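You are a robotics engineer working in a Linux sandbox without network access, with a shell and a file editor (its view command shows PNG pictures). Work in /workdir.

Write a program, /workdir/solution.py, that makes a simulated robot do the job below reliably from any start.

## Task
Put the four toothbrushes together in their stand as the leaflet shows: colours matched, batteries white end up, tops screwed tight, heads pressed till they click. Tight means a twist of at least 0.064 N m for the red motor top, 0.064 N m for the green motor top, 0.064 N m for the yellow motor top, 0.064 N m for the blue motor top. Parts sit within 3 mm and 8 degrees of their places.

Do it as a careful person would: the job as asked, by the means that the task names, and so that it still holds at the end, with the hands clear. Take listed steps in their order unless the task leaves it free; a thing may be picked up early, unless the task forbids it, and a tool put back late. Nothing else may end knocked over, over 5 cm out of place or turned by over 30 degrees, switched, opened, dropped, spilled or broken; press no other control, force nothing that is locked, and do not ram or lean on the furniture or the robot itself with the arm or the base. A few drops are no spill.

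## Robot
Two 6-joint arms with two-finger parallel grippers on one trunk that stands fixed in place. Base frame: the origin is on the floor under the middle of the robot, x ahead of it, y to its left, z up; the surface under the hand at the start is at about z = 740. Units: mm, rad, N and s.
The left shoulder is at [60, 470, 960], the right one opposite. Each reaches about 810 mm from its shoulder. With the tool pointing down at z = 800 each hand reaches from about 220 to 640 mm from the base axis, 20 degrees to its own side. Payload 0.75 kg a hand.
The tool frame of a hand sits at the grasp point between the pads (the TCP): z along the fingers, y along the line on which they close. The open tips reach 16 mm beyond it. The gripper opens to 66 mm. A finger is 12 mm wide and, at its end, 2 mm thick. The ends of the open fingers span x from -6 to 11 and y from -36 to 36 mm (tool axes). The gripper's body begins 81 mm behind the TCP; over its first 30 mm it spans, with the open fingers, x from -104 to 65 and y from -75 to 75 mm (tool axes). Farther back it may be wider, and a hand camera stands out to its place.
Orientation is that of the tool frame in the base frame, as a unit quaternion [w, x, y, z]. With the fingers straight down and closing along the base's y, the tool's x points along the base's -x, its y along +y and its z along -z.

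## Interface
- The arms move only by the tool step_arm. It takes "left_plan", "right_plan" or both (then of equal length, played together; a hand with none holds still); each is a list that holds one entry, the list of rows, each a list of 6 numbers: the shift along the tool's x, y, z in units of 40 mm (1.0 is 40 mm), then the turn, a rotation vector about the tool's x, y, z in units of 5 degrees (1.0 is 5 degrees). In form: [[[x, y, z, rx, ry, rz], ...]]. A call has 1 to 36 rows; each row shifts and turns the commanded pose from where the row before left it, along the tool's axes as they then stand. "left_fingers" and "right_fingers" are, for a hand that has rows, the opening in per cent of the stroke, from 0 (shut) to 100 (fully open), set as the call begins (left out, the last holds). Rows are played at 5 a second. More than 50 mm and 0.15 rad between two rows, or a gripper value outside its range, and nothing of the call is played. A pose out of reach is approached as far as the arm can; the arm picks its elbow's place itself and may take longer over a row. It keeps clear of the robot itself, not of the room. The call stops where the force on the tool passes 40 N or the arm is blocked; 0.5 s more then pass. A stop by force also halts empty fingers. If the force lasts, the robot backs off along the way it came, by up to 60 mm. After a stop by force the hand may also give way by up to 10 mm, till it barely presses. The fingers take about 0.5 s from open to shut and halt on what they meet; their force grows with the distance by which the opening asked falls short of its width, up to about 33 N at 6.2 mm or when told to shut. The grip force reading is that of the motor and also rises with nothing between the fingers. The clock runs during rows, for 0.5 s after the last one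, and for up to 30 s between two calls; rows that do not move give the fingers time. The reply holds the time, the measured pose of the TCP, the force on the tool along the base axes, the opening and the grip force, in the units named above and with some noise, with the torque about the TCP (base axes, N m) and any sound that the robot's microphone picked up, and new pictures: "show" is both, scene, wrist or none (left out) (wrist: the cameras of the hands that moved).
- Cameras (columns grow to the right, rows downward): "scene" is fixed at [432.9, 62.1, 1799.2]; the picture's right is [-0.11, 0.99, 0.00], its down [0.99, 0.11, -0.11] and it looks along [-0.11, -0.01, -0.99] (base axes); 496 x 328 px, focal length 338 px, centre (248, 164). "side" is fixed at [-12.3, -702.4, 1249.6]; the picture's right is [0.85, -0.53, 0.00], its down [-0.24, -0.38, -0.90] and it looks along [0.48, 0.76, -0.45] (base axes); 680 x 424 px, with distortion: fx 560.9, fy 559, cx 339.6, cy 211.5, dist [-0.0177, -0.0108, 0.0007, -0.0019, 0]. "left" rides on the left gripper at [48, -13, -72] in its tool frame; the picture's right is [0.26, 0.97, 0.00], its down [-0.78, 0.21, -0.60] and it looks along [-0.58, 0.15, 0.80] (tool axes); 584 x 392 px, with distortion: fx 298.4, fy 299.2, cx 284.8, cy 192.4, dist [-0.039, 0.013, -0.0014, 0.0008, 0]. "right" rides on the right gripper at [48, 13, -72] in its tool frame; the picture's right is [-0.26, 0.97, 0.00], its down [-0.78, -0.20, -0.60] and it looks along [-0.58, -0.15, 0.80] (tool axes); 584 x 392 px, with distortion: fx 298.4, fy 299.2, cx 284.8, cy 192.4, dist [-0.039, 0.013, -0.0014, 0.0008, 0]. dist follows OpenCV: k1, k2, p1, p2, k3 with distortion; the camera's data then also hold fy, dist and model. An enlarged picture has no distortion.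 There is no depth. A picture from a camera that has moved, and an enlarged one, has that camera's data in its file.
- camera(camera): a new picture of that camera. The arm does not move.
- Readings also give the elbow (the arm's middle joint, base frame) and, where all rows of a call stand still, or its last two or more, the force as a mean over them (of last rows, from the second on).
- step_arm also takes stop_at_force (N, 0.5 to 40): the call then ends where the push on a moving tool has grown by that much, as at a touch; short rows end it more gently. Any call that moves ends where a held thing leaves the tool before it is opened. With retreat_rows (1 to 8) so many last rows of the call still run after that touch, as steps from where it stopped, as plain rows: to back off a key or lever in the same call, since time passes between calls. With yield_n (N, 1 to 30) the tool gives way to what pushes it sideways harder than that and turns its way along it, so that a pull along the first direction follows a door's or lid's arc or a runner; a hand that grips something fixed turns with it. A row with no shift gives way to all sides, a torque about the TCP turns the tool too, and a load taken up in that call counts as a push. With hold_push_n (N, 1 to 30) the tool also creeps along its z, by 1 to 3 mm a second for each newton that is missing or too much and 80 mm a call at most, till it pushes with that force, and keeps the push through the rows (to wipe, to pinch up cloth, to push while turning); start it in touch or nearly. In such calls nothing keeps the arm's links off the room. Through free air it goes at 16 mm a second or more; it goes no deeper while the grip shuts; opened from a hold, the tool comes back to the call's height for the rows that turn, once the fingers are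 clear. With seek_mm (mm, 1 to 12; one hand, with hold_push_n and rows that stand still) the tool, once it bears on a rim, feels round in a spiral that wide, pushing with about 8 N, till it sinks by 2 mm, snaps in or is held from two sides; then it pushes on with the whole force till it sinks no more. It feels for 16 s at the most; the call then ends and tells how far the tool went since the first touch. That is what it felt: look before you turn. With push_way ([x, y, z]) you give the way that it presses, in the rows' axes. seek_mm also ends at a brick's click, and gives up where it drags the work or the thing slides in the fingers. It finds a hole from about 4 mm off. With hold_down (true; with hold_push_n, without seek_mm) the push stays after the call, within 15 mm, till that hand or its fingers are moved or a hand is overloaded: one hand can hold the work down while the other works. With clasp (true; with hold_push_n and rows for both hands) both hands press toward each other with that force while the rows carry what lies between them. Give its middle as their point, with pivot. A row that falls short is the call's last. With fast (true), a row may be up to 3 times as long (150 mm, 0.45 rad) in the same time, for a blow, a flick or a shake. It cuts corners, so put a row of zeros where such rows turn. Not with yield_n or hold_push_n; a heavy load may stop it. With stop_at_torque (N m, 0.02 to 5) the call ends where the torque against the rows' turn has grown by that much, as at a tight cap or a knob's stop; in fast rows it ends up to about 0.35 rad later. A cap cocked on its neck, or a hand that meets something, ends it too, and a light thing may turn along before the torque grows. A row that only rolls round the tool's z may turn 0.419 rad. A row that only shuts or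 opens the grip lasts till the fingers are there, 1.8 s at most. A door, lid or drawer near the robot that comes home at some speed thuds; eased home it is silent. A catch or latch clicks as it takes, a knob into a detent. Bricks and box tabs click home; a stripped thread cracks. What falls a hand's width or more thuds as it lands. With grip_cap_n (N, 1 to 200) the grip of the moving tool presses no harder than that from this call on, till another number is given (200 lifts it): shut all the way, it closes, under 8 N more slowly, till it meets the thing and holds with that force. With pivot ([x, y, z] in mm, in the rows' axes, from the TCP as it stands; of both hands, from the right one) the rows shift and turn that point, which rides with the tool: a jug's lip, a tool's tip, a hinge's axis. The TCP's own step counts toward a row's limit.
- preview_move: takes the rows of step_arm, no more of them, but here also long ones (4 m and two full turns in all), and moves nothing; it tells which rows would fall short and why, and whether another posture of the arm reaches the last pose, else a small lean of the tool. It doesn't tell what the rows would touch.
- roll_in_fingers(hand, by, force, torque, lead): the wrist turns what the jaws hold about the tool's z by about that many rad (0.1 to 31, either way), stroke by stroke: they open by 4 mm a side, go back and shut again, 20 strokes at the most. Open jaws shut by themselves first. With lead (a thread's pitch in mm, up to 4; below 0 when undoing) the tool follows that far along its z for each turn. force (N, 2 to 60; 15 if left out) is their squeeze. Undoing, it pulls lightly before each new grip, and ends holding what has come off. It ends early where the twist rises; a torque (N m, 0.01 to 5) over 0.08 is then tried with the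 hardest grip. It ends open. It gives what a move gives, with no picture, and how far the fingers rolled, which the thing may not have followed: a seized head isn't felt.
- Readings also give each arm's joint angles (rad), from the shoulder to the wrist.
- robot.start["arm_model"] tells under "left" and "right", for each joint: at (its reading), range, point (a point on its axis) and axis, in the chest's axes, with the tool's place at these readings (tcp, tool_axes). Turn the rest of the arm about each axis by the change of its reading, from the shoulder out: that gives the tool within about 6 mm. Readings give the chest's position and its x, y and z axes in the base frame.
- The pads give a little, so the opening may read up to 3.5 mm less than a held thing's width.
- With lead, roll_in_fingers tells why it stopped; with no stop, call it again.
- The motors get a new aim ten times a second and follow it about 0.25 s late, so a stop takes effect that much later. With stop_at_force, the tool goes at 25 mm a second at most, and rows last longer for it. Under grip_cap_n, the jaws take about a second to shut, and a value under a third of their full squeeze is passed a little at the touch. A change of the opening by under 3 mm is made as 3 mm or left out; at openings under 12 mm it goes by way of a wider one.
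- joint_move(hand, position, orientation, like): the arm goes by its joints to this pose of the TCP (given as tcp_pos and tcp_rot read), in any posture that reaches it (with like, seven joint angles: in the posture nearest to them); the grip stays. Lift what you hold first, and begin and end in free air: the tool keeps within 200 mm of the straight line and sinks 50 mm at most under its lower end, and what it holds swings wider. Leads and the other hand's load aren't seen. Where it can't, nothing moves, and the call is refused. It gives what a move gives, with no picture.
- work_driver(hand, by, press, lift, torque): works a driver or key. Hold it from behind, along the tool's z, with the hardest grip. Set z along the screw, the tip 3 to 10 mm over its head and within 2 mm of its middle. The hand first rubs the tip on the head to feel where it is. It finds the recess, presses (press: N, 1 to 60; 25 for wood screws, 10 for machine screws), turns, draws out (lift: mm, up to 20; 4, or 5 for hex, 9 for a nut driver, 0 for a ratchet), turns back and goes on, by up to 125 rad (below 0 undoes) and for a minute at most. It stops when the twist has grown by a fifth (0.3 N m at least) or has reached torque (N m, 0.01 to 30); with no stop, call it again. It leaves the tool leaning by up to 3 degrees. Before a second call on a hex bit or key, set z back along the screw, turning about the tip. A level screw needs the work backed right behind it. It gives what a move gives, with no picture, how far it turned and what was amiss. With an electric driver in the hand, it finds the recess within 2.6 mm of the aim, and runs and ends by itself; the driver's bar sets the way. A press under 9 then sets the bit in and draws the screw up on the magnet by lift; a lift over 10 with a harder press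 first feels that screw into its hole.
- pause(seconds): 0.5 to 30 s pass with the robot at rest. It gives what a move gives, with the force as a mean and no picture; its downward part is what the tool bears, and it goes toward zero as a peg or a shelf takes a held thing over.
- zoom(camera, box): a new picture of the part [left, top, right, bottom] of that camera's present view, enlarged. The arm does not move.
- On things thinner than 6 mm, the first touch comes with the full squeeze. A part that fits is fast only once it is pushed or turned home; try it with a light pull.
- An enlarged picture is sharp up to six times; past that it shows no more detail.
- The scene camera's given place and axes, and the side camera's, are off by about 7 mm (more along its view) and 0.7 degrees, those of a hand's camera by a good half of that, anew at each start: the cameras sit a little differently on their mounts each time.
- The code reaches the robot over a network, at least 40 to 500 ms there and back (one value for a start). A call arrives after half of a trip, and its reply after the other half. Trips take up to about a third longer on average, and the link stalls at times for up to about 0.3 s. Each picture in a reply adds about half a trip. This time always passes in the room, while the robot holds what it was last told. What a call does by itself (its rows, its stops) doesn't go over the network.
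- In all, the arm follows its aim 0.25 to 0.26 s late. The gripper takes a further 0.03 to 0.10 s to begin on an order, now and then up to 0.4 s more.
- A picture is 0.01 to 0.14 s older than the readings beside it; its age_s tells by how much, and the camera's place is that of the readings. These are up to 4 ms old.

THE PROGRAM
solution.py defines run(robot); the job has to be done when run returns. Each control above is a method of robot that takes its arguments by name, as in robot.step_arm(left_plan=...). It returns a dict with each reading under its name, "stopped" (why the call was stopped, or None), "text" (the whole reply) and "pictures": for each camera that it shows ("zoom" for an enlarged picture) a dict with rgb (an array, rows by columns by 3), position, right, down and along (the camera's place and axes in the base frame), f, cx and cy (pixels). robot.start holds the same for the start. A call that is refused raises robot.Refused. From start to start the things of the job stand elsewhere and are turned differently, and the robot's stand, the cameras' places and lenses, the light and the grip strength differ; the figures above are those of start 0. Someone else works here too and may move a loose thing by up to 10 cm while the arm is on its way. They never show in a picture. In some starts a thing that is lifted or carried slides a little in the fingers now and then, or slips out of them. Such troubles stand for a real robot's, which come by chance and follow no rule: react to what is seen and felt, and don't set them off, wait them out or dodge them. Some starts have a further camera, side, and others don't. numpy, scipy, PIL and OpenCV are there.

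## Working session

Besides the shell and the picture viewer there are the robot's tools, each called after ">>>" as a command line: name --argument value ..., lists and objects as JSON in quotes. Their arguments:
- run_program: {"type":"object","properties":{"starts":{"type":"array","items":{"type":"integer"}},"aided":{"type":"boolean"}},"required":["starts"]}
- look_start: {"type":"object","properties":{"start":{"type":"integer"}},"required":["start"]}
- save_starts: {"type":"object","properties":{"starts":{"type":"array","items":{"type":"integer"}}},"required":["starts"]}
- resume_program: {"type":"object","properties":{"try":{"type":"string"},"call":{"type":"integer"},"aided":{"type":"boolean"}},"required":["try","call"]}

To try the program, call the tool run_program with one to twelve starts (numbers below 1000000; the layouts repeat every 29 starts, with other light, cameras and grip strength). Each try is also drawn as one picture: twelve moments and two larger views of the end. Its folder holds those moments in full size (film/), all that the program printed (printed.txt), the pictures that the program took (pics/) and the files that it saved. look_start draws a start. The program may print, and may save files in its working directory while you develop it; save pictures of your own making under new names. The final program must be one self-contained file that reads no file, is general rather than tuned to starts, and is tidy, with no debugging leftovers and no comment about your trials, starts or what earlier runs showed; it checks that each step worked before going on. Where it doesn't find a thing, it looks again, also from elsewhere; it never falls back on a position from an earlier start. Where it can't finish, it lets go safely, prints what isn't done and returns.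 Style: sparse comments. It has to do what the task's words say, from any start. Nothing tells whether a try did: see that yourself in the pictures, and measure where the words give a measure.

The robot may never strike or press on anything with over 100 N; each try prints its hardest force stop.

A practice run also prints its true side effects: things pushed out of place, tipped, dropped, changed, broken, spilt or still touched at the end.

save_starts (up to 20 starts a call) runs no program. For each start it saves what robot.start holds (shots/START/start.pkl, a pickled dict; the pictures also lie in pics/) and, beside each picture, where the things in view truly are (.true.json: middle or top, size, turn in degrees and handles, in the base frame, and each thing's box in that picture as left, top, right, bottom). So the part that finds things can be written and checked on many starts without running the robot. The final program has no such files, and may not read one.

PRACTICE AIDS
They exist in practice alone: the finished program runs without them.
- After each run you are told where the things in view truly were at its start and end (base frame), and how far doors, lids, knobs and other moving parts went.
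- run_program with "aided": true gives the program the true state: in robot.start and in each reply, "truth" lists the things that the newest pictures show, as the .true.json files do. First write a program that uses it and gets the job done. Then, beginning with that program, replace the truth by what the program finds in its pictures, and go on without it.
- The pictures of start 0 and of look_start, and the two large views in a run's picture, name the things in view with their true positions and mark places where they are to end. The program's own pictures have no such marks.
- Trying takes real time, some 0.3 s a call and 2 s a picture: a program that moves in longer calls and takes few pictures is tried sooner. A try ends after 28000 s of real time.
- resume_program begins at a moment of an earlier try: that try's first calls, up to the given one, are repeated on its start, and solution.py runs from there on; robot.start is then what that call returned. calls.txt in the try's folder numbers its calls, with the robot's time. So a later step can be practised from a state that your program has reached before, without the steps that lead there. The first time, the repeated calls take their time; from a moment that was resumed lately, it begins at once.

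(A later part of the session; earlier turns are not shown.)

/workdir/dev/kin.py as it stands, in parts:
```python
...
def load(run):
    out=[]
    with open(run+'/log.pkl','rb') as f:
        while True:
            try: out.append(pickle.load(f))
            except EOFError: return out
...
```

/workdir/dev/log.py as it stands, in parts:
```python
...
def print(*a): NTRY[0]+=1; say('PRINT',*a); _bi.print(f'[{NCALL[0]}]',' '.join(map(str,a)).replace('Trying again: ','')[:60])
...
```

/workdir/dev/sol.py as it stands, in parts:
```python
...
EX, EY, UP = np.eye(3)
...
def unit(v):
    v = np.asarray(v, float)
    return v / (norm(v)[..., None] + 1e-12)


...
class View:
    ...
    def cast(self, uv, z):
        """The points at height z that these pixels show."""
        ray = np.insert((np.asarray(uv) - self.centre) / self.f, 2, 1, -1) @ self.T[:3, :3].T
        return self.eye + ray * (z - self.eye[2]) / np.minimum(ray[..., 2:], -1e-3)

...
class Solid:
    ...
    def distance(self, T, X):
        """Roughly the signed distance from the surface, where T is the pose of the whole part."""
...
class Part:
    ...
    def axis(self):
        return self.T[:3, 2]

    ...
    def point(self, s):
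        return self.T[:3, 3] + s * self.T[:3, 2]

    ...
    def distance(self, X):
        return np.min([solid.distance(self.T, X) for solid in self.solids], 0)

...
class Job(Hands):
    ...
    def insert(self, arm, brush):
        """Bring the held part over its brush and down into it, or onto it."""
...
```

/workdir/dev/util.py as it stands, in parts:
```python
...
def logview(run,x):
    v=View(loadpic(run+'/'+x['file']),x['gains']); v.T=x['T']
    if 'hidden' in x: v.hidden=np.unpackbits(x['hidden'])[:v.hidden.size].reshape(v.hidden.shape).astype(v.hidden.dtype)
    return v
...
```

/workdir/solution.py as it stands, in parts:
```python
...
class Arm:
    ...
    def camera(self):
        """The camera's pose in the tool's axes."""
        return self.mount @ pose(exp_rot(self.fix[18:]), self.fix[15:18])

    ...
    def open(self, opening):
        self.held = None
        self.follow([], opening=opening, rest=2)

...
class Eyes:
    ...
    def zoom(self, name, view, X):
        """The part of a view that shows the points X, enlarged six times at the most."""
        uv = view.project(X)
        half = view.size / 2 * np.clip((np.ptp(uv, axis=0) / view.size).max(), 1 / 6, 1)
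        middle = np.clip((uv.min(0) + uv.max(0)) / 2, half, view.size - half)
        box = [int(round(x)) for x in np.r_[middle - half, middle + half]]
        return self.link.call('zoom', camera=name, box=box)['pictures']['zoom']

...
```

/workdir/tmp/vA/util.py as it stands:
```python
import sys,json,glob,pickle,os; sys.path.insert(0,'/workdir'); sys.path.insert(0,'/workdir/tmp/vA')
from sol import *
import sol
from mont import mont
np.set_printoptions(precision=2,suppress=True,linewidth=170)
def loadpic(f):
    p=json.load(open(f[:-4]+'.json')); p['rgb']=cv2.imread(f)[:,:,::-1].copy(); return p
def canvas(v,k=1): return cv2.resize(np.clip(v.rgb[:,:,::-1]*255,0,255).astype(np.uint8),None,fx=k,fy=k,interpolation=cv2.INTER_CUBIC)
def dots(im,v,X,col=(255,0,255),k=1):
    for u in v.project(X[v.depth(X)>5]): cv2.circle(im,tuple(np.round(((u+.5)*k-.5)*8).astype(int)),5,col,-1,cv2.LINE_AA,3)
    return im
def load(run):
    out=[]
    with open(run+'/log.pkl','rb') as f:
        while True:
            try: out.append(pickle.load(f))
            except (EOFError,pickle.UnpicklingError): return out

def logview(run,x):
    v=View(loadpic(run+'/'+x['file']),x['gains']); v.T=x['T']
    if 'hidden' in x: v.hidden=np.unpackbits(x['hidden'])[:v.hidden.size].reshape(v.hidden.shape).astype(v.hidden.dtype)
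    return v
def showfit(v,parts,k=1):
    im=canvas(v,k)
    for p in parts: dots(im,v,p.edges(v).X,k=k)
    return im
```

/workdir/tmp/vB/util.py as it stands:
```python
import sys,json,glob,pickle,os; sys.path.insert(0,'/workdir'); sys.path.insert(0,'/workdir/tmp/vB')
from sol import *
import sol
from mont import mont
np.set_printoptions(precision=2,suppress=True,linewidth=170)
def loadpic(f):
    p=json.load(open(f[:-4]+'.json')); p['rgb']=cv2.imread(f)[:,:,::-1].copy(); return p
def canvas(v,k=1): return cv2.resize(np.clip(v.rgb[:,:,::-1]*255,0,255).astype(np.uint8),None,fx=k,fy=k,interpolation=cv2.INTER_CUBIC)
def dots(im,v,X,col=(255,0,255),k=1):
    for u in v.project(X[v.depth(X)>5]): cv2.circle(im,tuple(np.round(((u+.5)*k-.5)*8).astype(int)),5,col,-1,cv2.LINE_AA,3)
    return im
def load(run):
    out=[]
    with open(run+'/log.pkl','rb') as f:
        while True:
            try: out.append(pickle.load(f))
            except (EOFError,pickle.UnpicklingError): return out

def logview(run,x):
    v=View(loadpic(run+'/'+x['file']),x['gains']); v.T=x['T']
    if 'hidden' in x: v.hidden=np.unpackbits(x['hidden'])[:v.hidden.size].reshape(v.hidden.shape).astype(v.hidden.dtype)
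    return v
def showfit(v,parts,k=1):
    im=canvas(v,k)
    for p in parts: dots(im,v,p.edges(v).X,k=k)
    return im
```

View /workdir/tmp/m.png

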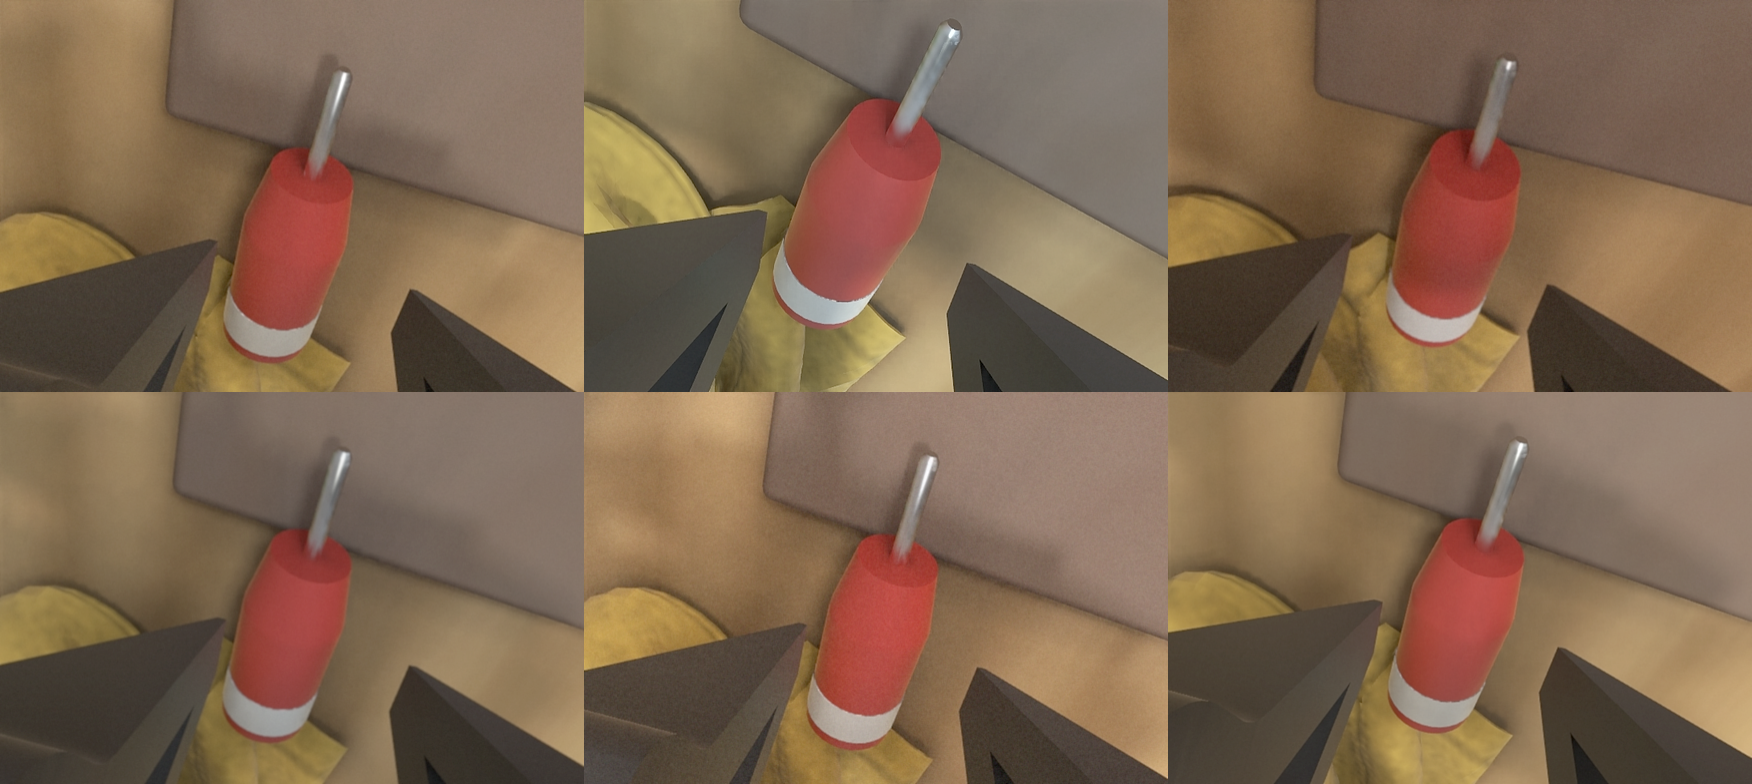

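```bash
cd /workdir && export OMP_NUM_THREADS=1 OPENBLAS_NUM_THREADS=1 && grep -n "def keep" -A5 dev/log.py; cat > tmp/cl3.py <<'EOF'
import sys; sys.path.insert(0,'/workdir/tmp')
from cl1 import *
ims=[]
for s in (132,161,45):
    run=f'/workdir/runs/047_start{s}'; xs=[x for x in load(run) if x['kind']!='call']
    print([(x['kind'],x.get('file')) for x in xs[-3:]], xs[-1].keys())
EOF
python3 tmp/cl3.py
```

```text
47:def keep(tag,v,parts,**k):
48-    rec('fit',tag=tag,file=v.file,T=v.T,gains=v.gains,hidden=np.packbits(v.hidden>0),parts=[copy(p) for p in parts if p is not None and p.solids],**k)
49-def _hv(self,v,pred,arm,*a,**k):
50-    d=twist(pred,v.T,arm.T[:3,3]); LAST['view']=v
51-    rec('view',file=v.file,side=arm.side,T=v.T,pred=pred,located=v.doubt[0,0]<1,gains=v.gains,tool=arm.T,read=arm.read,width=arm.reading('gripper_width'),camera=arm.camera,fix=arm.fix)
52-    say('view',v.file[5:-4],'innov' if v.doubt[0,0]<1 else 'unlocated',*([d[:3],'nudge',arm.nudge] if v.doubt[0,0]<1 else []))
[('fit', 'pics/088_zoom.png'), ('view', 'pics/090_left.png'), ('fit', 'pics/092_zoom.png')] dict_keys(['kind', 'n', 'tag', 'file', 'T', 'gains', 'hidden', 'parts', 'truth'])
[('fit', 'pics/089_zoom.png'), ('view', 'pics/092_left.png'), ('fit', 'pics/093_zoom.png')] dict_keys(['kind', 'n', 'tag', 'file', 'T', 'gains', 'hidden', 'parts', 'truth'])
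[('fit', 'pics/087_zoom.png'), ('view', 'pics/089_left.png'), ('fit', 'pics/091_zoom.png')] dict_keys(['kind', 'n', 'tag', 'file', 'T', 'gains', 'hidden', 'parts', 'truth'])
```

```bash
cd /workdir && export OMP_NUM_THREADS=1 OPENBLAS_NUM_THREADS=1 && cat > tmp/cl3.py <<'EOF'
import sys; sys.path.insert(0,'/workdir/tmp')
from cl1 import *
for s,pts in ((132,[(199,195),(321,337)]),(161,[(213,233),(351,333)]),(45,[(215,233),(344,343)])):
    run=f'/workdir/runs/047_start{s}'; x=[x for x in load(run) if x['kind']!='call'][-1]
    v=logview(run,x); p=x['parts'][0]; k=v.size[0]/584
    for uv in pts:
        print(s,uv,[ (z,(lambda X:((X-p.point(0))@np.array([unit(np.cross(UP,p.axis)),p.axis,np.cross(p.axis,unit(np.cross(UP,p.axis)))]).T).round(1))(v.cast(np.array(uv)*k,z))) for z in (742,748,754)])
EOF
python3 tmp/cl3.py
```

```text
132 (199, 195) [(742, array([ 17.9,  11.8, -12.5])), (748, array([17.3, 18.1, -7.4])), (754, array([16.7, 24.4, -2.4]))]
132 (321, 337) [(742, array([-32. , -18.8,  -7.8])), (748, array([-30.1, -10.9,  -3. ])), (754, array([-28.1,  -3. ,   1.9]))]
161 (213, 233) [(742, array([ 17.7,  11.5, -12.6])), (748, array([17.3, 18.1, -7.5])), (754, array([17. , 24.7, -2.5]))]
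161 (351, 333) [(742, array([-31.5, -18.2,  -7.9])), (748, array([-29.4, -10.1,  -3.1])), (754, array([-27.3,  -2. ,   1.7]))]
45 (215, 233) [(742, array([ 19.1,   9.9, -12.5])), (748, array([18.6, 15.4, -7.4])), (754, array([18.1, 21. , -2.2]))]
45 (344, 343) [(742, array([-32.2, -19. ,  -7.7])), (748, array([-30.3, -12.1,  -2.7])), (754, array([-28.5,  -5.2,   2.2]))]
```

```bash
cd /workdir && cat > tmp/probe.py <<'EOF'
import numpy as np
from scipy.spatial.transform import Rotation
def run(robot):
    s=robot.start
    def shots():
        for cam in ('scene','side'):
            p=robot.camera(camera=cam)['pictures'][cam]
            d=np.array([560,375,760.])-p['position']; z=d@p['along']
            u,v,h=p['cx']+p['f']*(d@p['right'])/z,p['cy']+p['f']*(d@p['down'])/z,p['f']*(130 if cam=='scene' else 80)/z
            robot.zoom(camera=cam,box=[int(u-h),int(v-h),int(u+h),int(v+h)])
        robot.camera(camera='left')
    shots(); print(s['left_tcp_pos'])
    R=Rotation.from_quat(np.roll(s['left_tcp_rot'],-1)).as_matrix()
    for d in ([0,-18,4],[0,-18,4],[0,0,40]):
        r=robot.step_arm(left_plan=[[[*(R.T@d/40/4),0,0,0]]*4+[[0]*6]*2])
        print(r['left_tcp_pos'],r['left_gripper_width'],r['left_wrist_force'])
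        shots()
EOF
cp tmp/probe.py solution.py
```

```text
(no output)
```

>>> resume_program --try "047_start190" --call 71

```text
start 190: the program ran to its end; ended at 220 s after 23 calls; force stops 0; side effects: tb top red is still touched; picture: runs/048_start190/film.png
truly, at the start (base frame, mm): red brush handle middle [638.0, 249.0, 780.0], turned -129.0 degrees; purple battery middle [382.0, 266.0, 775.0], turned 53.0 degrees; red name ring middle [375.0, 323.0, 754.0], turned -60.0 degrees; green brush handle middle [509.0, 388.0, 753.0], turned -177.0 degrees; purple battery middle [378.0, 54.0, 775.0], turned -103.0 degrees; green name ring middle [417.0, 244.0, 754.0], turned 0.0 degrees; yellow brush handle middle [513.0, -306.0, 790.0], turned 3.0 degrees; purple battery middle [469.0, -260.0, 775.0], turned 128.0 degrees; yellow name ring middle [399.0, -183.0, 754.0], turned 8.0 degrees; blue brush handle middle [572.0, -297.0, 790.0], turned -115.0 degrees; purple battery middle [343.0, -230.0, 765.0], turned -147.0 degrees; blue name ring middle [342.0, 70.0, 744.0], turned 26.0 degrees; red motor top middle [558.0, 347.0, 759.0], turned 159.0 degrees; white brush head middle [563.0, 183.0, 784.0], turned -90.0 degrees; green motor top middle [662.0, 332.0, 753.0], turned 58.0 degrees; white brush head middle [563.0, 243.0, 784.0], turned -90.0 degrees
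truly, at the end (base frame, mm): red brush handle middle [638.0, 249.0, 780.0], turned -129.0 degrees; purple battery middle [382.0, 266.0, 775.0], turned 53.0 degrees; red name ring middle [375.0, 323.0, 754.0], turned -60.0 degrees; green brush handle middle [483.0, 39.0, 798.0], turned 84.0 degrees; purple battery middle [378.0, 54.0, 775.0], turned -103.0 degrees; green name ring middle [417.0, 244.0, 754.0], turned 0.0 degrees; yellow brush handle middle [513.0, -306.0, 790.0], turned 3.0 degrees; purple battery middle [469.0, -260.0, 775.0], turned 128.0 degrees; yellow name ring middle [399.0, -183.0, 754.0], turned 8.0 degrees; blue brush handle middle [572.0, -297.0, 790.0], turned -115.0 degrees; purple battery middle [343.0, -230.0, 765.0], turned -147.0 degrees; blue name ring middle [342.0, 70.0, 744.0], turned 26.0 degrees; red motor top middle [550.0, 316.0, 781.0], turned 161.0 degrees; white brush head middle [563.0, 183.0, 784.0], turned -90.0 degrees; green motor top middle [662.0, 332.0, 753.0], turned 58.0 degrees; white brush head middle [563.0, 243.0, 784.0], turned -90.0 degrees
[556.4, 345.6, 766.4]
[556.1, 335.4, 770.0] 24.2 [-9.5, 6.9, 3.3]
[555.7, 314.7, 773.2] 24.2 [-10.8, 5.9, 4.0]
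[549.0, 314.8, 788.9] 24.2 [-0.2, -0.6, -4.1]
```

```bash
cd /workdir && cp tmp/final_045.py solution.py && cat > tmp/pm.py <<'EOF'
import cv2,numpy as np,glob,sys
fs=sorted(glob.glob(f'/workdir/runs/{sys.argv[1]}/pics/*.png'),key=lambda f:int(f.split('/')[-1].split('_')[0]))[-20:]
z=[f for f in fs if 'zoom' in f or 'left' in f]
c=[cv2.resize(np.uint8(255*(cv2.imread(f)/255)**.75),(480,320)) for f in z]
cv2.imwrite('/workdir/tmp/m.png',np.vstack([np.hstack(c[k::3]) for k in range(3)]))
EOF
python3 tmp/pm.py 048_start190
```

```text
(no output)
```

View /workdir/tmp/m.png

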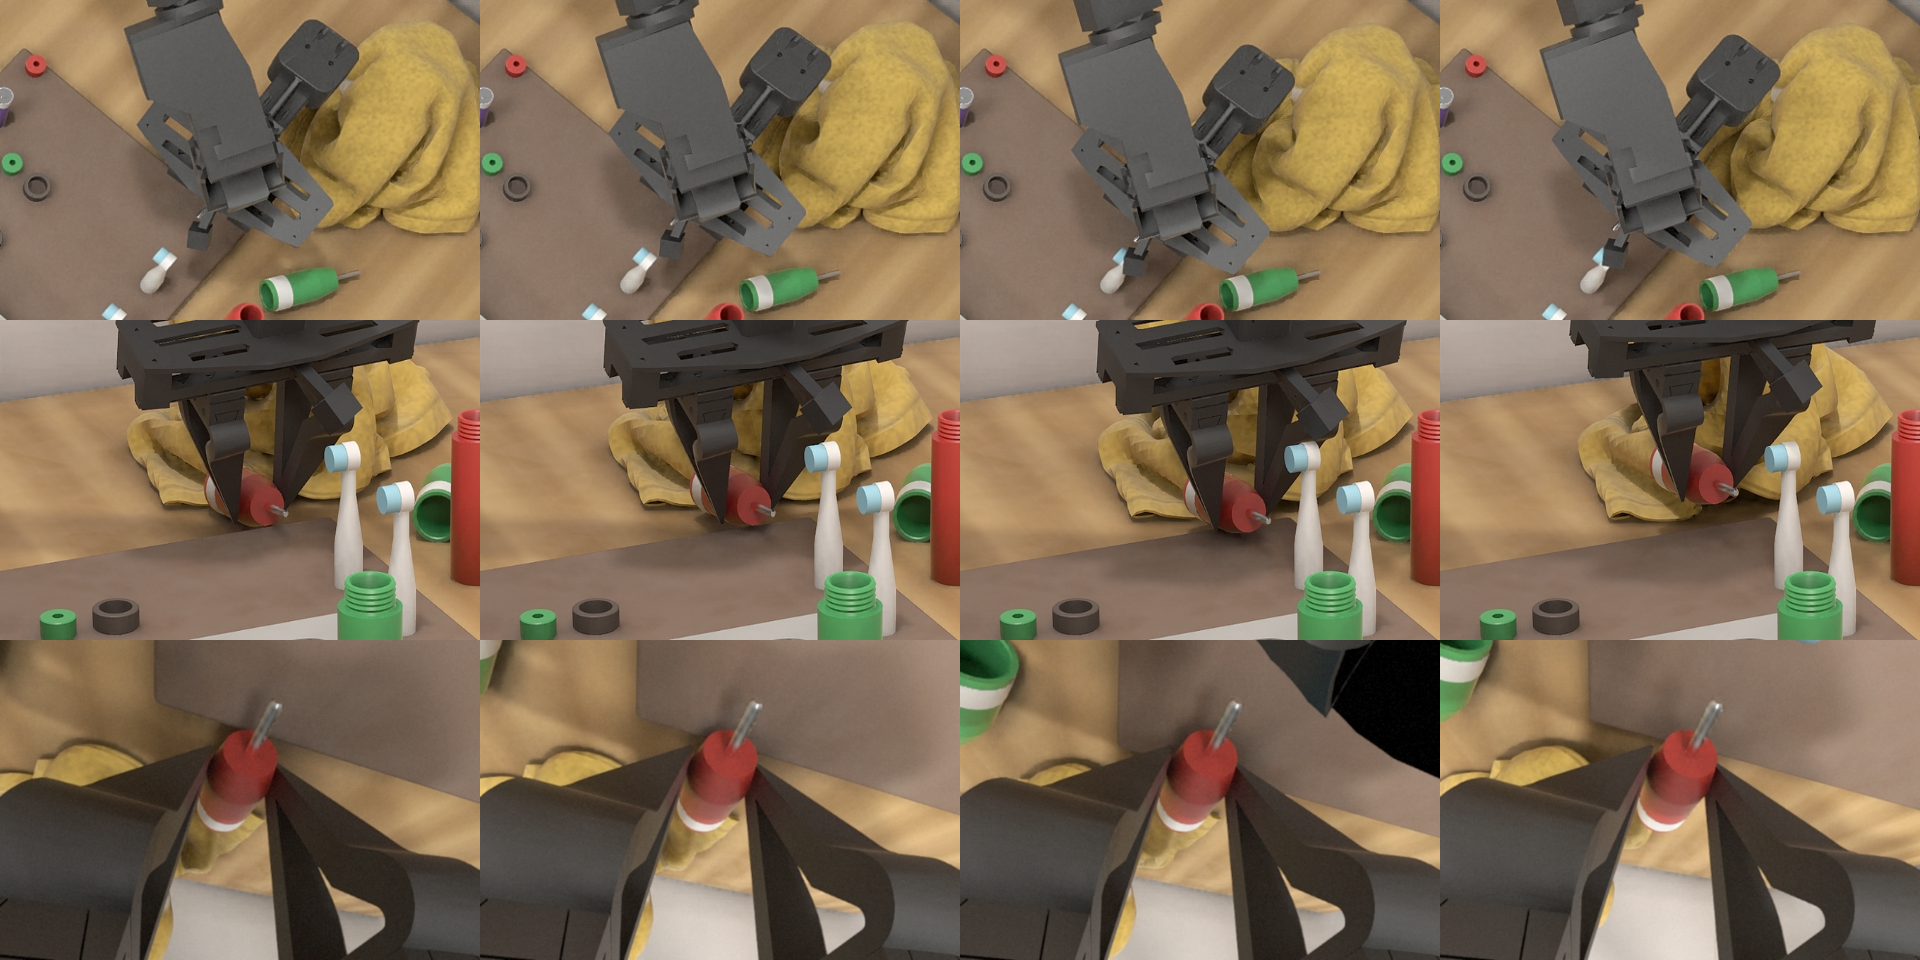

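```bash
cd /workdir && cat > tmp/probe.py <<'EOF'
import numpy as np
from scipy.spatial.transform import Rotation
def run(robot):
    s=robot.start
    def shots(s):
        for cam,size in (('side',90),('side',38)):
            p=robot.camera(camera=cam)['pictures'][cam]
            d=np.array(s['left_tcp_pos'])+[8,10,-18]-p['position']; z=d@p['along']
            u,v,h=p['cx']+p['f']*(d@p['right'])/z,p['cy']+p['f']*(d@p['down'])/z,p['f']*size/z
            robot.zoom(camera=cam,box=[int(u-h),int(v-h),int(u+h),int(v+h)])
        robot.camera(camera='left')
    R=Rotation.from_quat(np.roll(s['left_tcp_rot'],-1)).as_matrix()
    for d in ([8,0,40],[0,0,20],[0,0,25],[0,0,30]):
        r=robot.step_arm(left_plan=[[[*(R.T@d/40/4),0,0,0]]*4+[[0]*6]*2])
        print(r['left_tcp_pos'],r['left_gripper_width'],r['left_wrist_force'])
        shots(r)
EOF
cp tmp/probe.py solution.py
```

```text
(no output)
```

>>> resume_program --try "047_start190" --call 71

```text
start 190: the program ran to its end; ended at 222 s after 24 calls; force stops 0; side effects: tb top red is still touched; picture: runs/049_start190/film.png
truly, at the start (base frame, mm): red brush handle middle [638.0, 249.0, 780.0], turned -129.0 degrees; purple battery middle [382.0, 266.0, 775.0], turned 53.0 degrees; red name ring middle [375.0, 323.0, 754.0], turned -60.0 degrees; green brush handle middle [509.0, 388.0, 753.0], turned -177.0 degrees; purple battery middle [378.0, 54.0, 775.0], turned -103.0 degrees; green name ring middle [417.0, 244.0, 754.0], turned 0.0 degrees; yellow brush handle middle [513.0, -306.0, 790.0], turned 3.0 degrees; purple battery middle [469.0, -260.0, 775.0], turned 128.0 degrees; yellow name ring middle [399.0, -183.0, 754.0], turned 8.0 degrees; blue brush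 handle middle [572.0, -297.0, 790.0], turned -115.0 degrees; purple battery middle [343.0, -230.0, 765.0], turned -147.0 degrees; blue name ring middle [342.0, 70.0, 744.0], turned 26.0 degrees; red motor top middle [558.0, 347.0, 759.0], turned 159.0 degrees; white brush head middle [563.0, 183.0, 784.0], turned -90.0 degrees; green motor top middle [662.0, 332.0, 753.0], turned 58.0 degrees; white brush head middle [563.0, 243.0, 784.0], turned -90.0 degrees
truly, at the end (base frame, mm): red brush handle middle [638.0, 249.0, 780.0], turned -129.0 degrees; purple battery middle [382.0, 266.0, 775.0], turned 53.0 degrees; red name ring middle [375.0, 323.0, 754.0], turned -60.0 degrees; green brush handle middle [483.0, 39.0, 798.0], turned 84.0 degrees; purple battery middle [378.0, 54.0, 775.0], turned -103.0 degrees; green name ring middle [417.0, 244.0, 754.0], turned 0.0 degrees; yellow brush handle middle [513.0, -306.0, 790.0], turned 3.0 degrees; purple battery middle [469.0, -260.0, 775.0], turned 128.0 degrees; yellow name ring middle [399.0, -183.0, 754.0], turned 8.0 degrees; blue brush handle middle [572.0, -297.0, 790.0], turned -115.0 degrees; purple battery middle [343.0, -230.0, 765.0], turned -147.0 degrees; blue name ring middle [342.0, 70.0, 744.0], turned 26.0 degrees; red motor top middle [559.0, 349.0, 848.0], turned 160.0 degrees; white brush head middle [563.0, 183.0, 784.0], turned -90.0 degrees; green motor top middle [662.0, 332.0, 753.0], turned 58.0 degrees; white brush head middle [563.0, 243.0, 784.0], turned -90.0 degrees
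[554.8, 348.3, 780.7] 24.2 [0.7, 0.3, -6.0]
[555.5, 348.8, 799.9] 24.2 [0.1, 0.6, -6.1]
[557.7, 348.2, 825.2] 24.2 [0.8, -0.2, -6.0]
[558.3, 348.0, 855.5] 24.2 [3.1, -1.1, -4.6]
```

```bash
cd /workdir && cp tmp/final_045.py solution.py && python3 tmp/pm.py 049_start190
```

```text
(no output)
```

View /workdir/tmp/m.png

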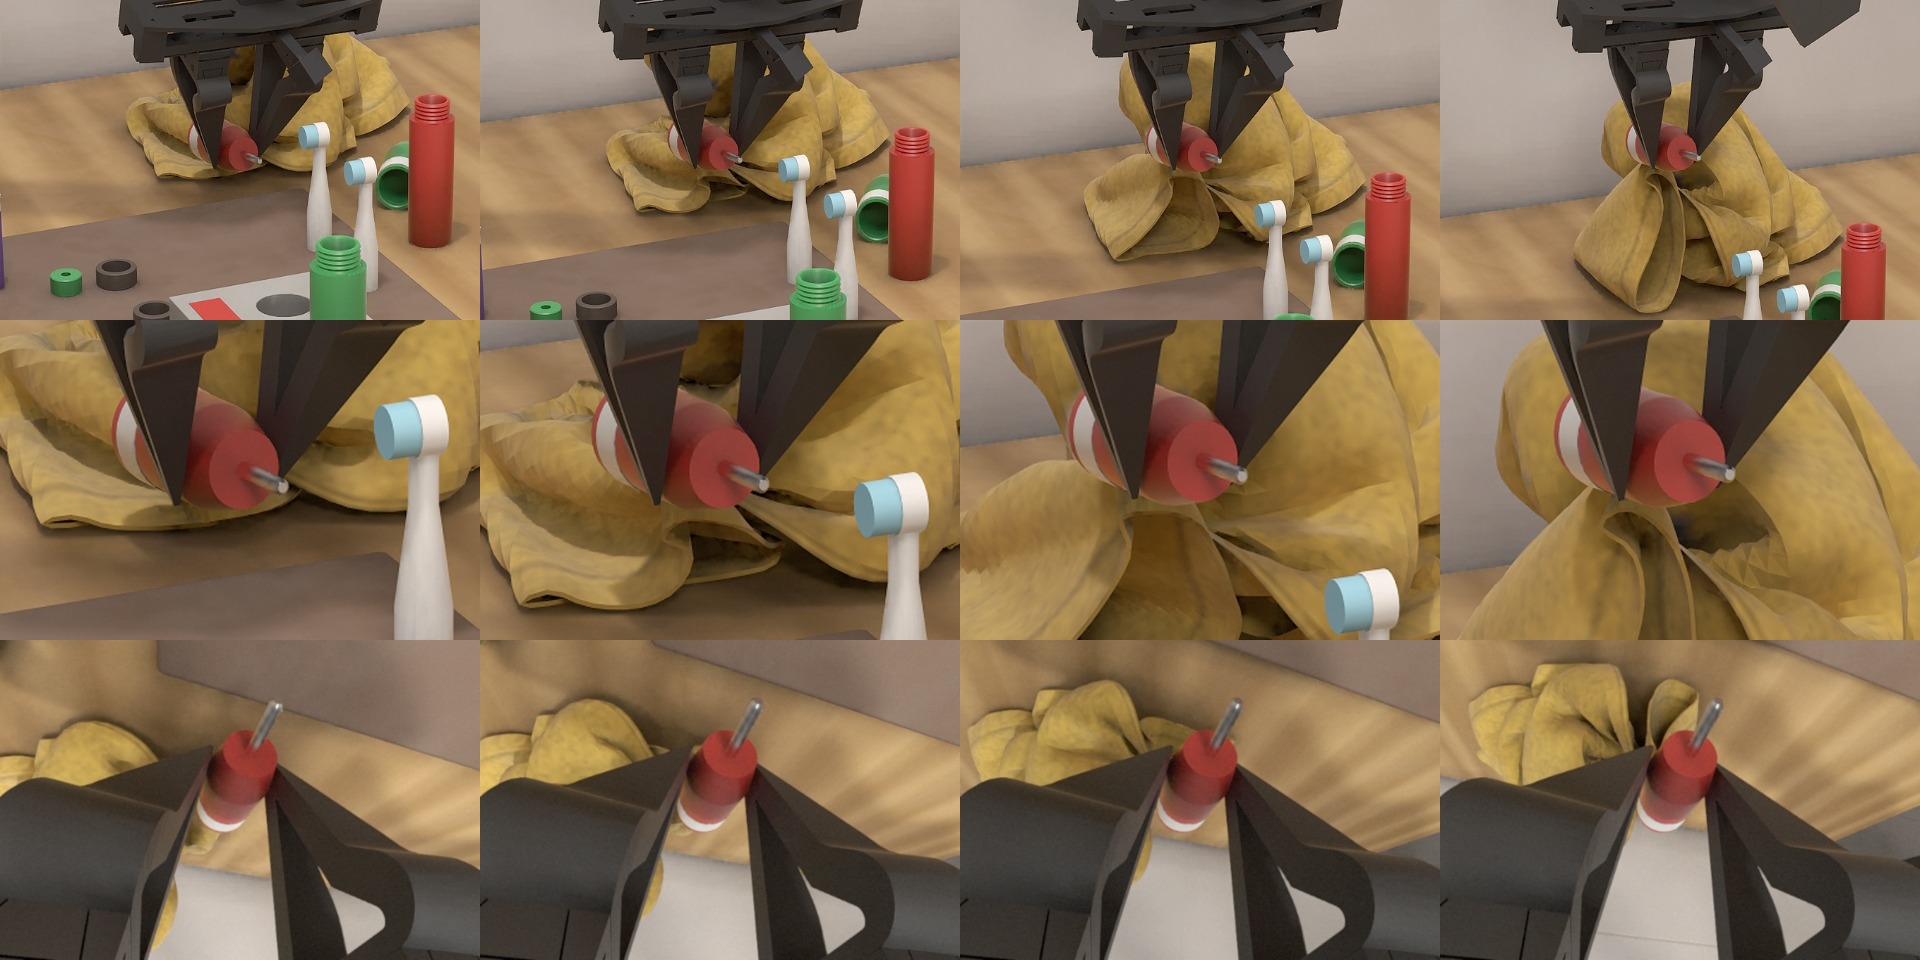

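```bash
cd /workdir && python3 - <<'EOF'
s=open('tmp/probe.py').read()
s=s.replace("    for d in ([8,0,40]","""    for d,f in (([0,-22,3],None),([0,0,0],0)):
        r=robot.step_arm(left_plan=[[[*(R.T@d/40/4),0,0,0]]*4+[[0]*6]*2],**({} if f is None else {'left_fingers':f}))
        print(r['left_tcp_pos'],r['left_gripper_width'],r['left_grip_force'])
    for d in ([8,0,40]""")
open('solution.py','w').write(s)
EOF
```

```text
(no output)
```

>>> resume_program --try "047_start190" --call 70

```text
start 190: the program ran to its end; ended at 224 s after 26 calls; force stops 0; side effects: tb top red is still touched; picture: runs/050_start190/film.png
truly, at the start (base frame, mm): red brush handle middle [638.0, 249.0, 780.0], turned -129.0 degrees; purple battery middle [382.0, 266.0, 775.0], turned 53.0 degrees; red name ring middle [375.0, 323.0, 754.0], turned -60.0 degrees; green brush handle middle [509.0, 388.0, 753.0], turned -177.0 degrees; purple battery middle [378.0, 54.0, 775.0], turned -103.0 degrees; green name ring middle [417.0, 244.0, 754.0], turned 0.0 degrees; yellow brush handle middle [513.0, -306.0, 790.0], turned 3.0 degrees; purple battery middle [469.0, -260.0, 775.0], turned 128.0 degrees; yellow name ring middle [399.0, -183.0, 754.0], turned 8.0 degrees; blue brush handle middle [572.0, -297.0, 790.0], turned -115.0 degrees; purple battery middle [343.0, -230.0, 765.0], turned -147.0 degrees; blue name ring middle [342.0, 70.0, 744.0], turned 26.0 degrees; red motor top middle [558.0, 347.0, 759.0], turned 159.0 degrees; white brush head middle [563.0, 183.0, 784.0], turned -90.0 degrees; green motor top middle [662.0, 332.0, 753.0], turned 58.0 degrees; white brush head middle [563.0, 243.0, 784.0], turned -90.0 degrees
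truly, at the end (base frame, mm): red brush handle middle [638.0, 249.0, 780.0], turned -129.0 degrees; purple battery middle [382.0, 266.0, 775.0], turned 53.0 degrees; red name ring middle [375.0, 323.0, 754.0], turned -60.0 degrees; green brush handle middle [483.0, 39.0, 798.0], turned 84.0 degrees; purple battery middle [378.0, 54.0, 775.0], turned -103.0 degrees; green name ring middle [417.0, 244.0, 754.0], turned 0.0 degrees; yellow brush handle middle [513.0, -306.0, 790.0], turned 3.0 degrees; purple battery middle [469.0, -260.0, 775.0], turned 128.0 degrees; yellow name ring middle [399.0, -183.0, 754.0], turned 8.0 degrees; blue brush handle middle [572.0, -297.0, 790.0], turned -115.0 degrees; purple battery middle [343.0, -230.0, 765.0], turned -147.0 degrees; blue name ring middle [342.0, 70.0, 744.0], turned 26.0 degrees; red motor top middle [560.0, 336.0, 850.0], turned 156.0 degrees; white brush head middle [564.0, 183.0, 784.0], turned -90.0 degrees; green motor top middle [662.0, 332.0, 753.0], turned 58.0 degrees; white brush head middle [564.0, 243.0, 784.0], turned -90.0 degrees
[555.6, 336.5, 766.5] 33.4 1.5
[555.6, 336.1, 766.7] 22.9 33.2
[555.2, 327.2, 782.6] 22.9 [0.2, 0.1, -5.0]
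[556.8, 326.7, 802.4] 22.9 [1.0, -0.8, -5.4]
[556.9, 326.7, 828.2] 22.9 [0.0, -0.3, -4.7]
[558.9, 326.0, 857.7] 22.9 [3.8, -1.6, -3.7]
```

```bash
cd /workdir && cp tmp/final_045.py solution.py && python3 tmp/pm.py 050_start190
```

```text
(no output)
```

View /workdir/tmp/m.png

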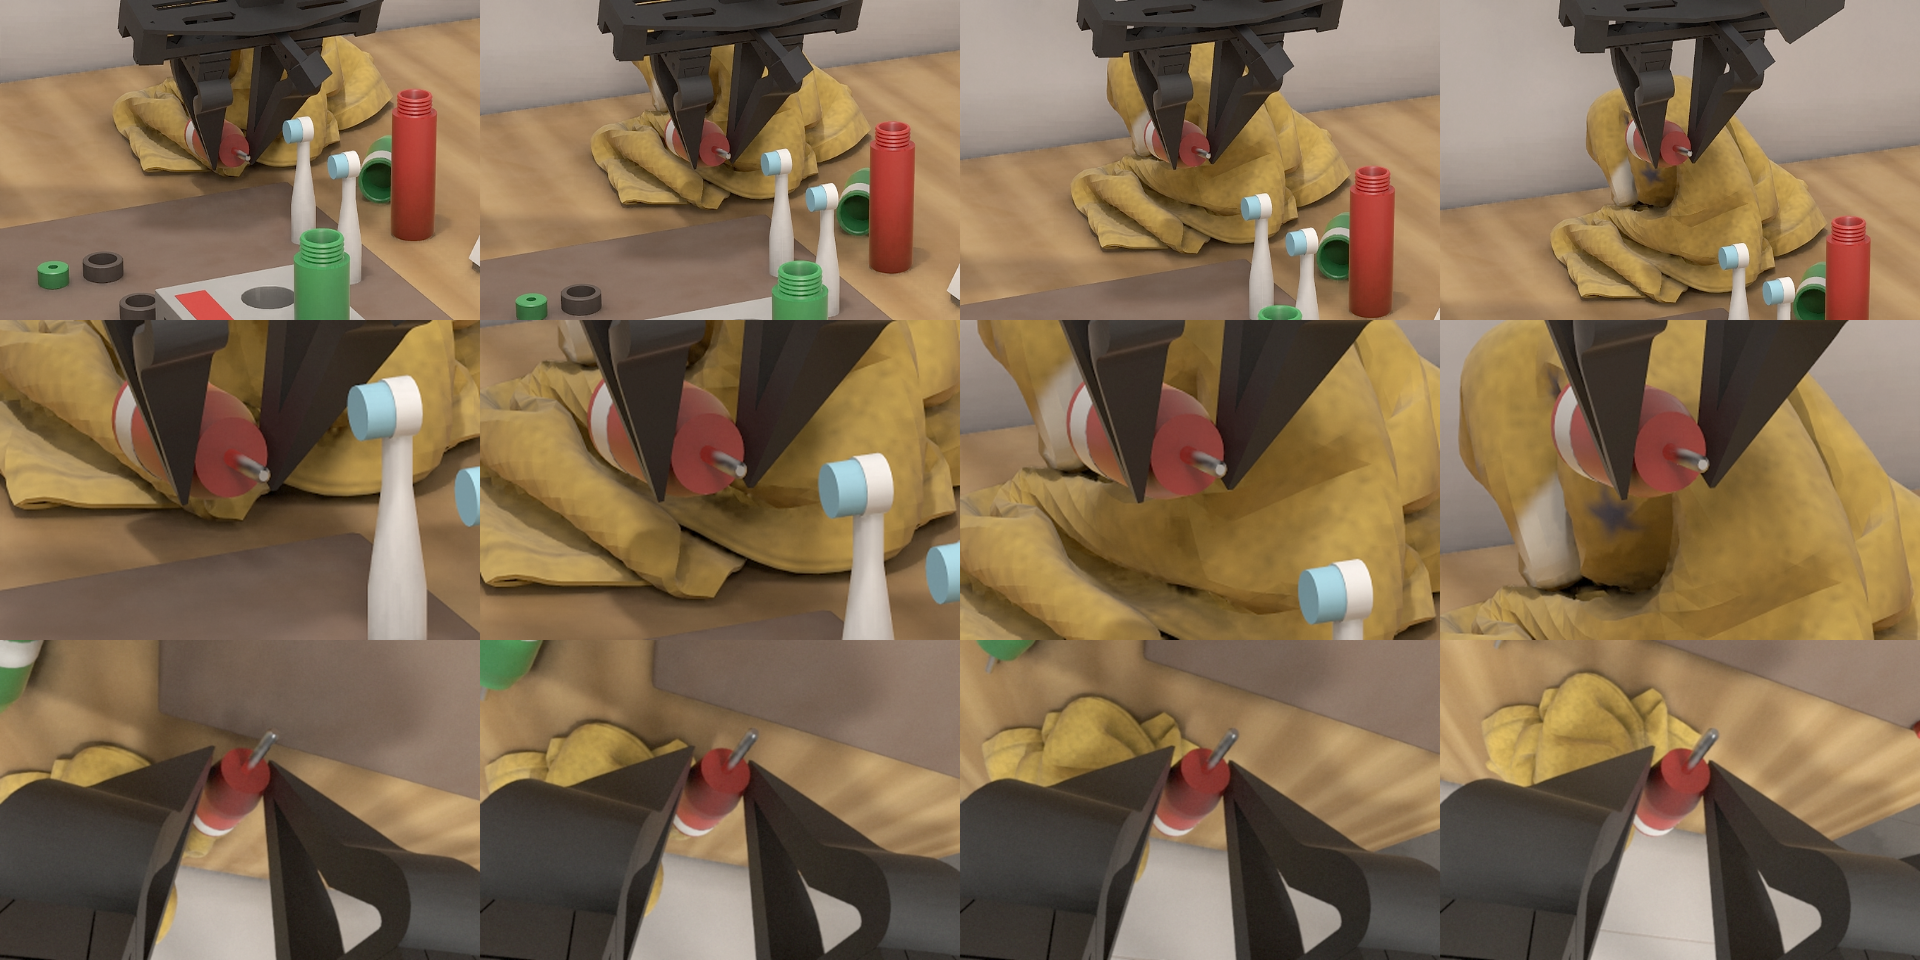

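```bash
cd /workdir && grep -n "def close" -A22 src/40_arm.py; python3 - <<'EOF'
s=open('tmp/probe.py').read()
s=s.replace("    for d in ([8,0,40]","""    r=robot.step_arm(left_plan=[[[0]*6]*9],left_fingers=0,grip_cap_n=5)
    print(r['left_tcp_pos'],r['left_gripper_width'],r['left_grip_force'])
    for d in ([8,0,40]""")
open('solution.py','w').write(s)
EOF
```

```text
285:    def close(self, width, force=200):
286-        self.follow([], opening=0, rest=3, grip_cap_n=force)
287-        if not self.grips(width):
288-            raise Trouble('the fingers did not close on the part')
289-
290-    def grips(self, width):
291-        return -3.5 < self.reading('gripper_width') - width < 1.5
292-
293-    def open(self, opening):
294-        self.held = None
295-        self.follow([], opening=opening, rest=2)
296-
297-    def bear_down(self, force, path=(), rest=0, **options):
298-        """Keep pushing straight down, through a path or at rest. The shoulder's play is taken up first."""
299-        self.sense = np.where(np.arange(6) == 1, 1, self.sense)
300-        play = (self.read - self.lag(self.q, self.sense) - self.command) * (np.arange(6) == 1)
301-        if play[1] > 0.008:
302-            self.play([self.command, self.command + play])
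303-        return self.follow(path, rest=rest, free=False, hold_push_n=force,
304-                           push_way=(-self.T[2, :3]).tolist(), **options)
305-
306-    def draw(self, poses, rest):
307-        """Go through some poses while bearing down lightly, and go on bearing down."""
```

>>> resume_program --try "047_start190" --call 70

```text
start 190: the program ran to its end; ended at 223 s after 25 calls; force stops 0; side effects: tb top red is still touched; picture: runs/051_start190/film.png
truly, at the start (base frame, mm): red brush handle middle [638.0, 249.0, 780.0], turned -129.0 degrees; purple battery middle [382.0, 266.0, 775.0], turned 53.0 degrees; red name ring middle [375.0, 323.0, 754.0], turned -60.0 degrees; green brush handle middle [509.0, 388.0, 753.0], turned -177.0 degrees; purple battery middle [378.0, 54.0, 775.0], turned -103.0 degrees; green name ring middle [417.0, 244.0, 754.0], turned 0.0 degrees; yellow brush handle middle [513.0, -306.0, 790.0], turned 3.0 degrees; purple battery middle [469.0, -260.0, 775.0], turned 128.0 degrees; yellow name ring middle [399.0, -183.0, 754.0], turned 8.0 degrees; blue brush handle middle [572.0, -297.0, 790.0], turned -115.0 degrees; purple battery middle [343.0, -230.0, 765.0], turned -147.0 degrees; blue name ring middle [342.0, 70.0, 744.0], turned 26.0 degrees; red motor top middle [558.0, 347.0, 759.0], turned 159.0 degrees; white brush head middle [563.0, 183.0, 784.0], turned -90.0 degrees; green motor top middle [662.0, 332.0, 753.0], turned 58.0 degrees; white brush head middle [563.0, 243.0, 784.0], turned -90.0 degrees
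truly, at the end (base frame, mm): red brush handle middle [638.0, 249.0, 780.0], turned -129.0 degrees; purple battery middle [382.0, 266.0, 775.0], turned 53.0 degrees; red name ring middle [375.0, 323.0, 754.0], turned -60.0 degrees; green brush handle middle [483.0, 39.0, 798.0], turned 84.0 degrees; purple battery middle [378.0, 54.0, 775.0], turned -103.0 degrees; green name ring middle [417.0, 244.0, 754.0], turned 0.0 degrees; yellow brush handle middle [513.0, -306.0, 790.0], turned 3.0 degrees; purple battery middle [469.0, -260.0, 775.0], turned 128.0 degrees; yellow name ring middle [399.0, -183.0, 754.0], turned 8.0 degrees; blue brush handle middle [572.0, -297.0, 790.0], turned -115.0 degrees; purple battery middle [343.0, -230.0, 765.0], turned -147.0 degrees; blue name ring middle [342.0, 70.0, 744.0], turned 26.0 degrees; red motor top middle [559.0, 349.0, 849.0], turned 160.0 degrees; white brush head middle [563.0, 183.0, 784.0], turned -90.0 degrees; green motor top middle [662.0, 332.0, 753.0], turned 58.0 degrees; white brush head middle [563.0, 243.0, 784.0], turned -90.0 degrees
[555.9, 346.4, 765.2] 25.3 3.9
[554.7, 348.8, 780.9] 25.3 [1.2, 0.2, -5.6]
[555.8, 348.8, 799.7] 25.3 [0.2, 0.4, -4.8]
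[557.4, 348.1, 824.8] 25.3 [1.0, 0.3, -5.7]
[558.1, 348.0, 855.1] 25.3 [-0.4, -0.8, -5.1]
```

```bash
cd /workdir && cp tmp/final_045.py solution.py && sed -i 's/for k in range(3)\]/for k in range(int((sys.argv+[3])[2]))]/' tmp/pm.py && python3 tmp/pm.py 051_start190 1
```

```text
(no output)
```

View /workdir/tmp/m.png

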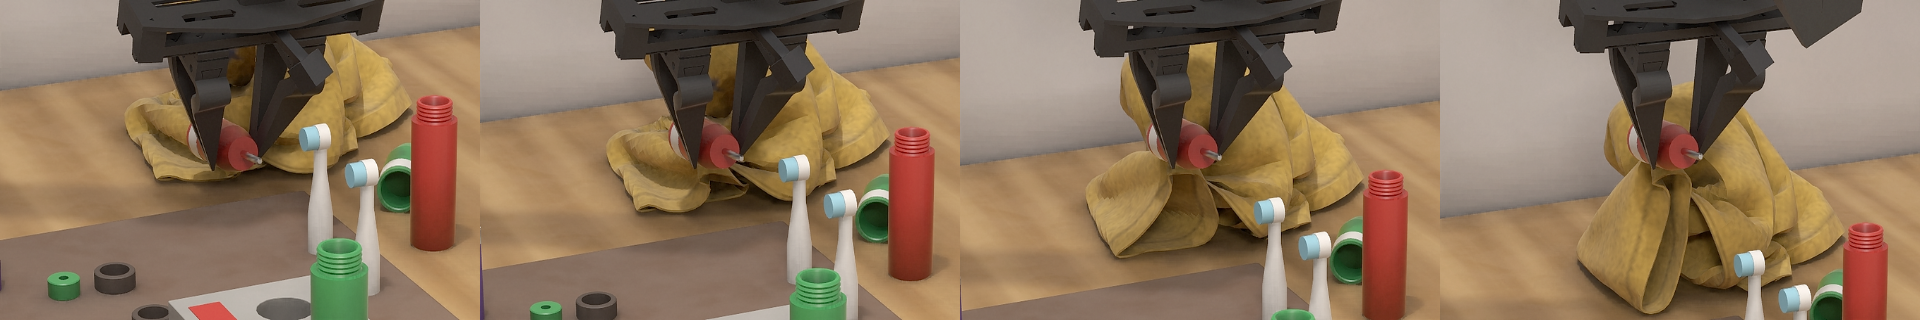

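```bash
cd /workdir && export OMP_NUM_THREADS=1 OPENBLAS_NUM_THREADS=1 && cat > tmp/cl4.py <<'EOF'
import sys; sys.path.insert(0,'/workdir/tmp')
from cl1 import *
for run in sorted(glob.glob('/workdir/runs/04[1-47]_*')):
    fs=sorted(glob.glob(run+'/state_*.pkl'),key=lambda f:int(f.split('_')[-1][:-4]))
    if not fs: continue
    w=pickle.load(open(fs[0],'rb'))['world']; s=int(run.split('start')[1])
    for p in w.parts:
        d=[w.cloths.distance(p.point(h)) for h in (-22,-10,p.length+10,p.length+22)]
        if min(d[1:3])<30 and abs(p.axis[2])<.5: print(s%29,p,s,np.round(d))
EOF
python3 tmp/cl4.py | sort -n
```

```text
1 red top 175 [109.  98.  24.  16.]
3 green top 177 [ 18.  29. 132. 140.]
5 red top 179 [51. 44.  8.  0.]
8 red top 153 [68. 52.  8.  0.]
8 red top 182 [68. 58.  0.  0.]
10 green top 155 [51. 40.  8.  8.]
10 green top 184 [47. 41. 11. 14.]
11 blue top 156 [140. 125.  29.  11.]
11 blue top 185 [140. 125.  29.  18.]
11 green handle 185 [54. 47. 30. 32.]
11 yellow top 156 [120. 104.   8.   0.]
11 yellow top 185 [120. 104.   8.   0.]
13 red top 158 [104.  97.   0.   0.]
13 red top 187 [108.  94.   0.   0.]
14 yellow top 159 [  8.  24. 120. 136.]
16 green handle 161 [61. 47. 24. 25.]
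16 green top 161 [88. 82. 29. 29.]
16 red top 161 [ 0.  0. 82. 89.]
17 red top 162 [76. 66.  0.  0.]
18 yellow handle 163 [57. 57. 25. 18.]
19 green top 164 [119. 102.   8.   0.]
19 yellow top 164 [120. 112.  24.  16.]
22 red top 167 [  0.  11. 110. 121.]
23 red top 168 [20. 27. 51. 62.]
24 red top 169 [51. 36.  0.  8.]
26 red top 171 [  0.  14. 104. 115.]
27 red top 172 [104.  94.   0.   0.]
27 yellow top 172 [ 14.  20. 112. 121.]
28 red top 173 [  0.  16. 104. 118.]
```

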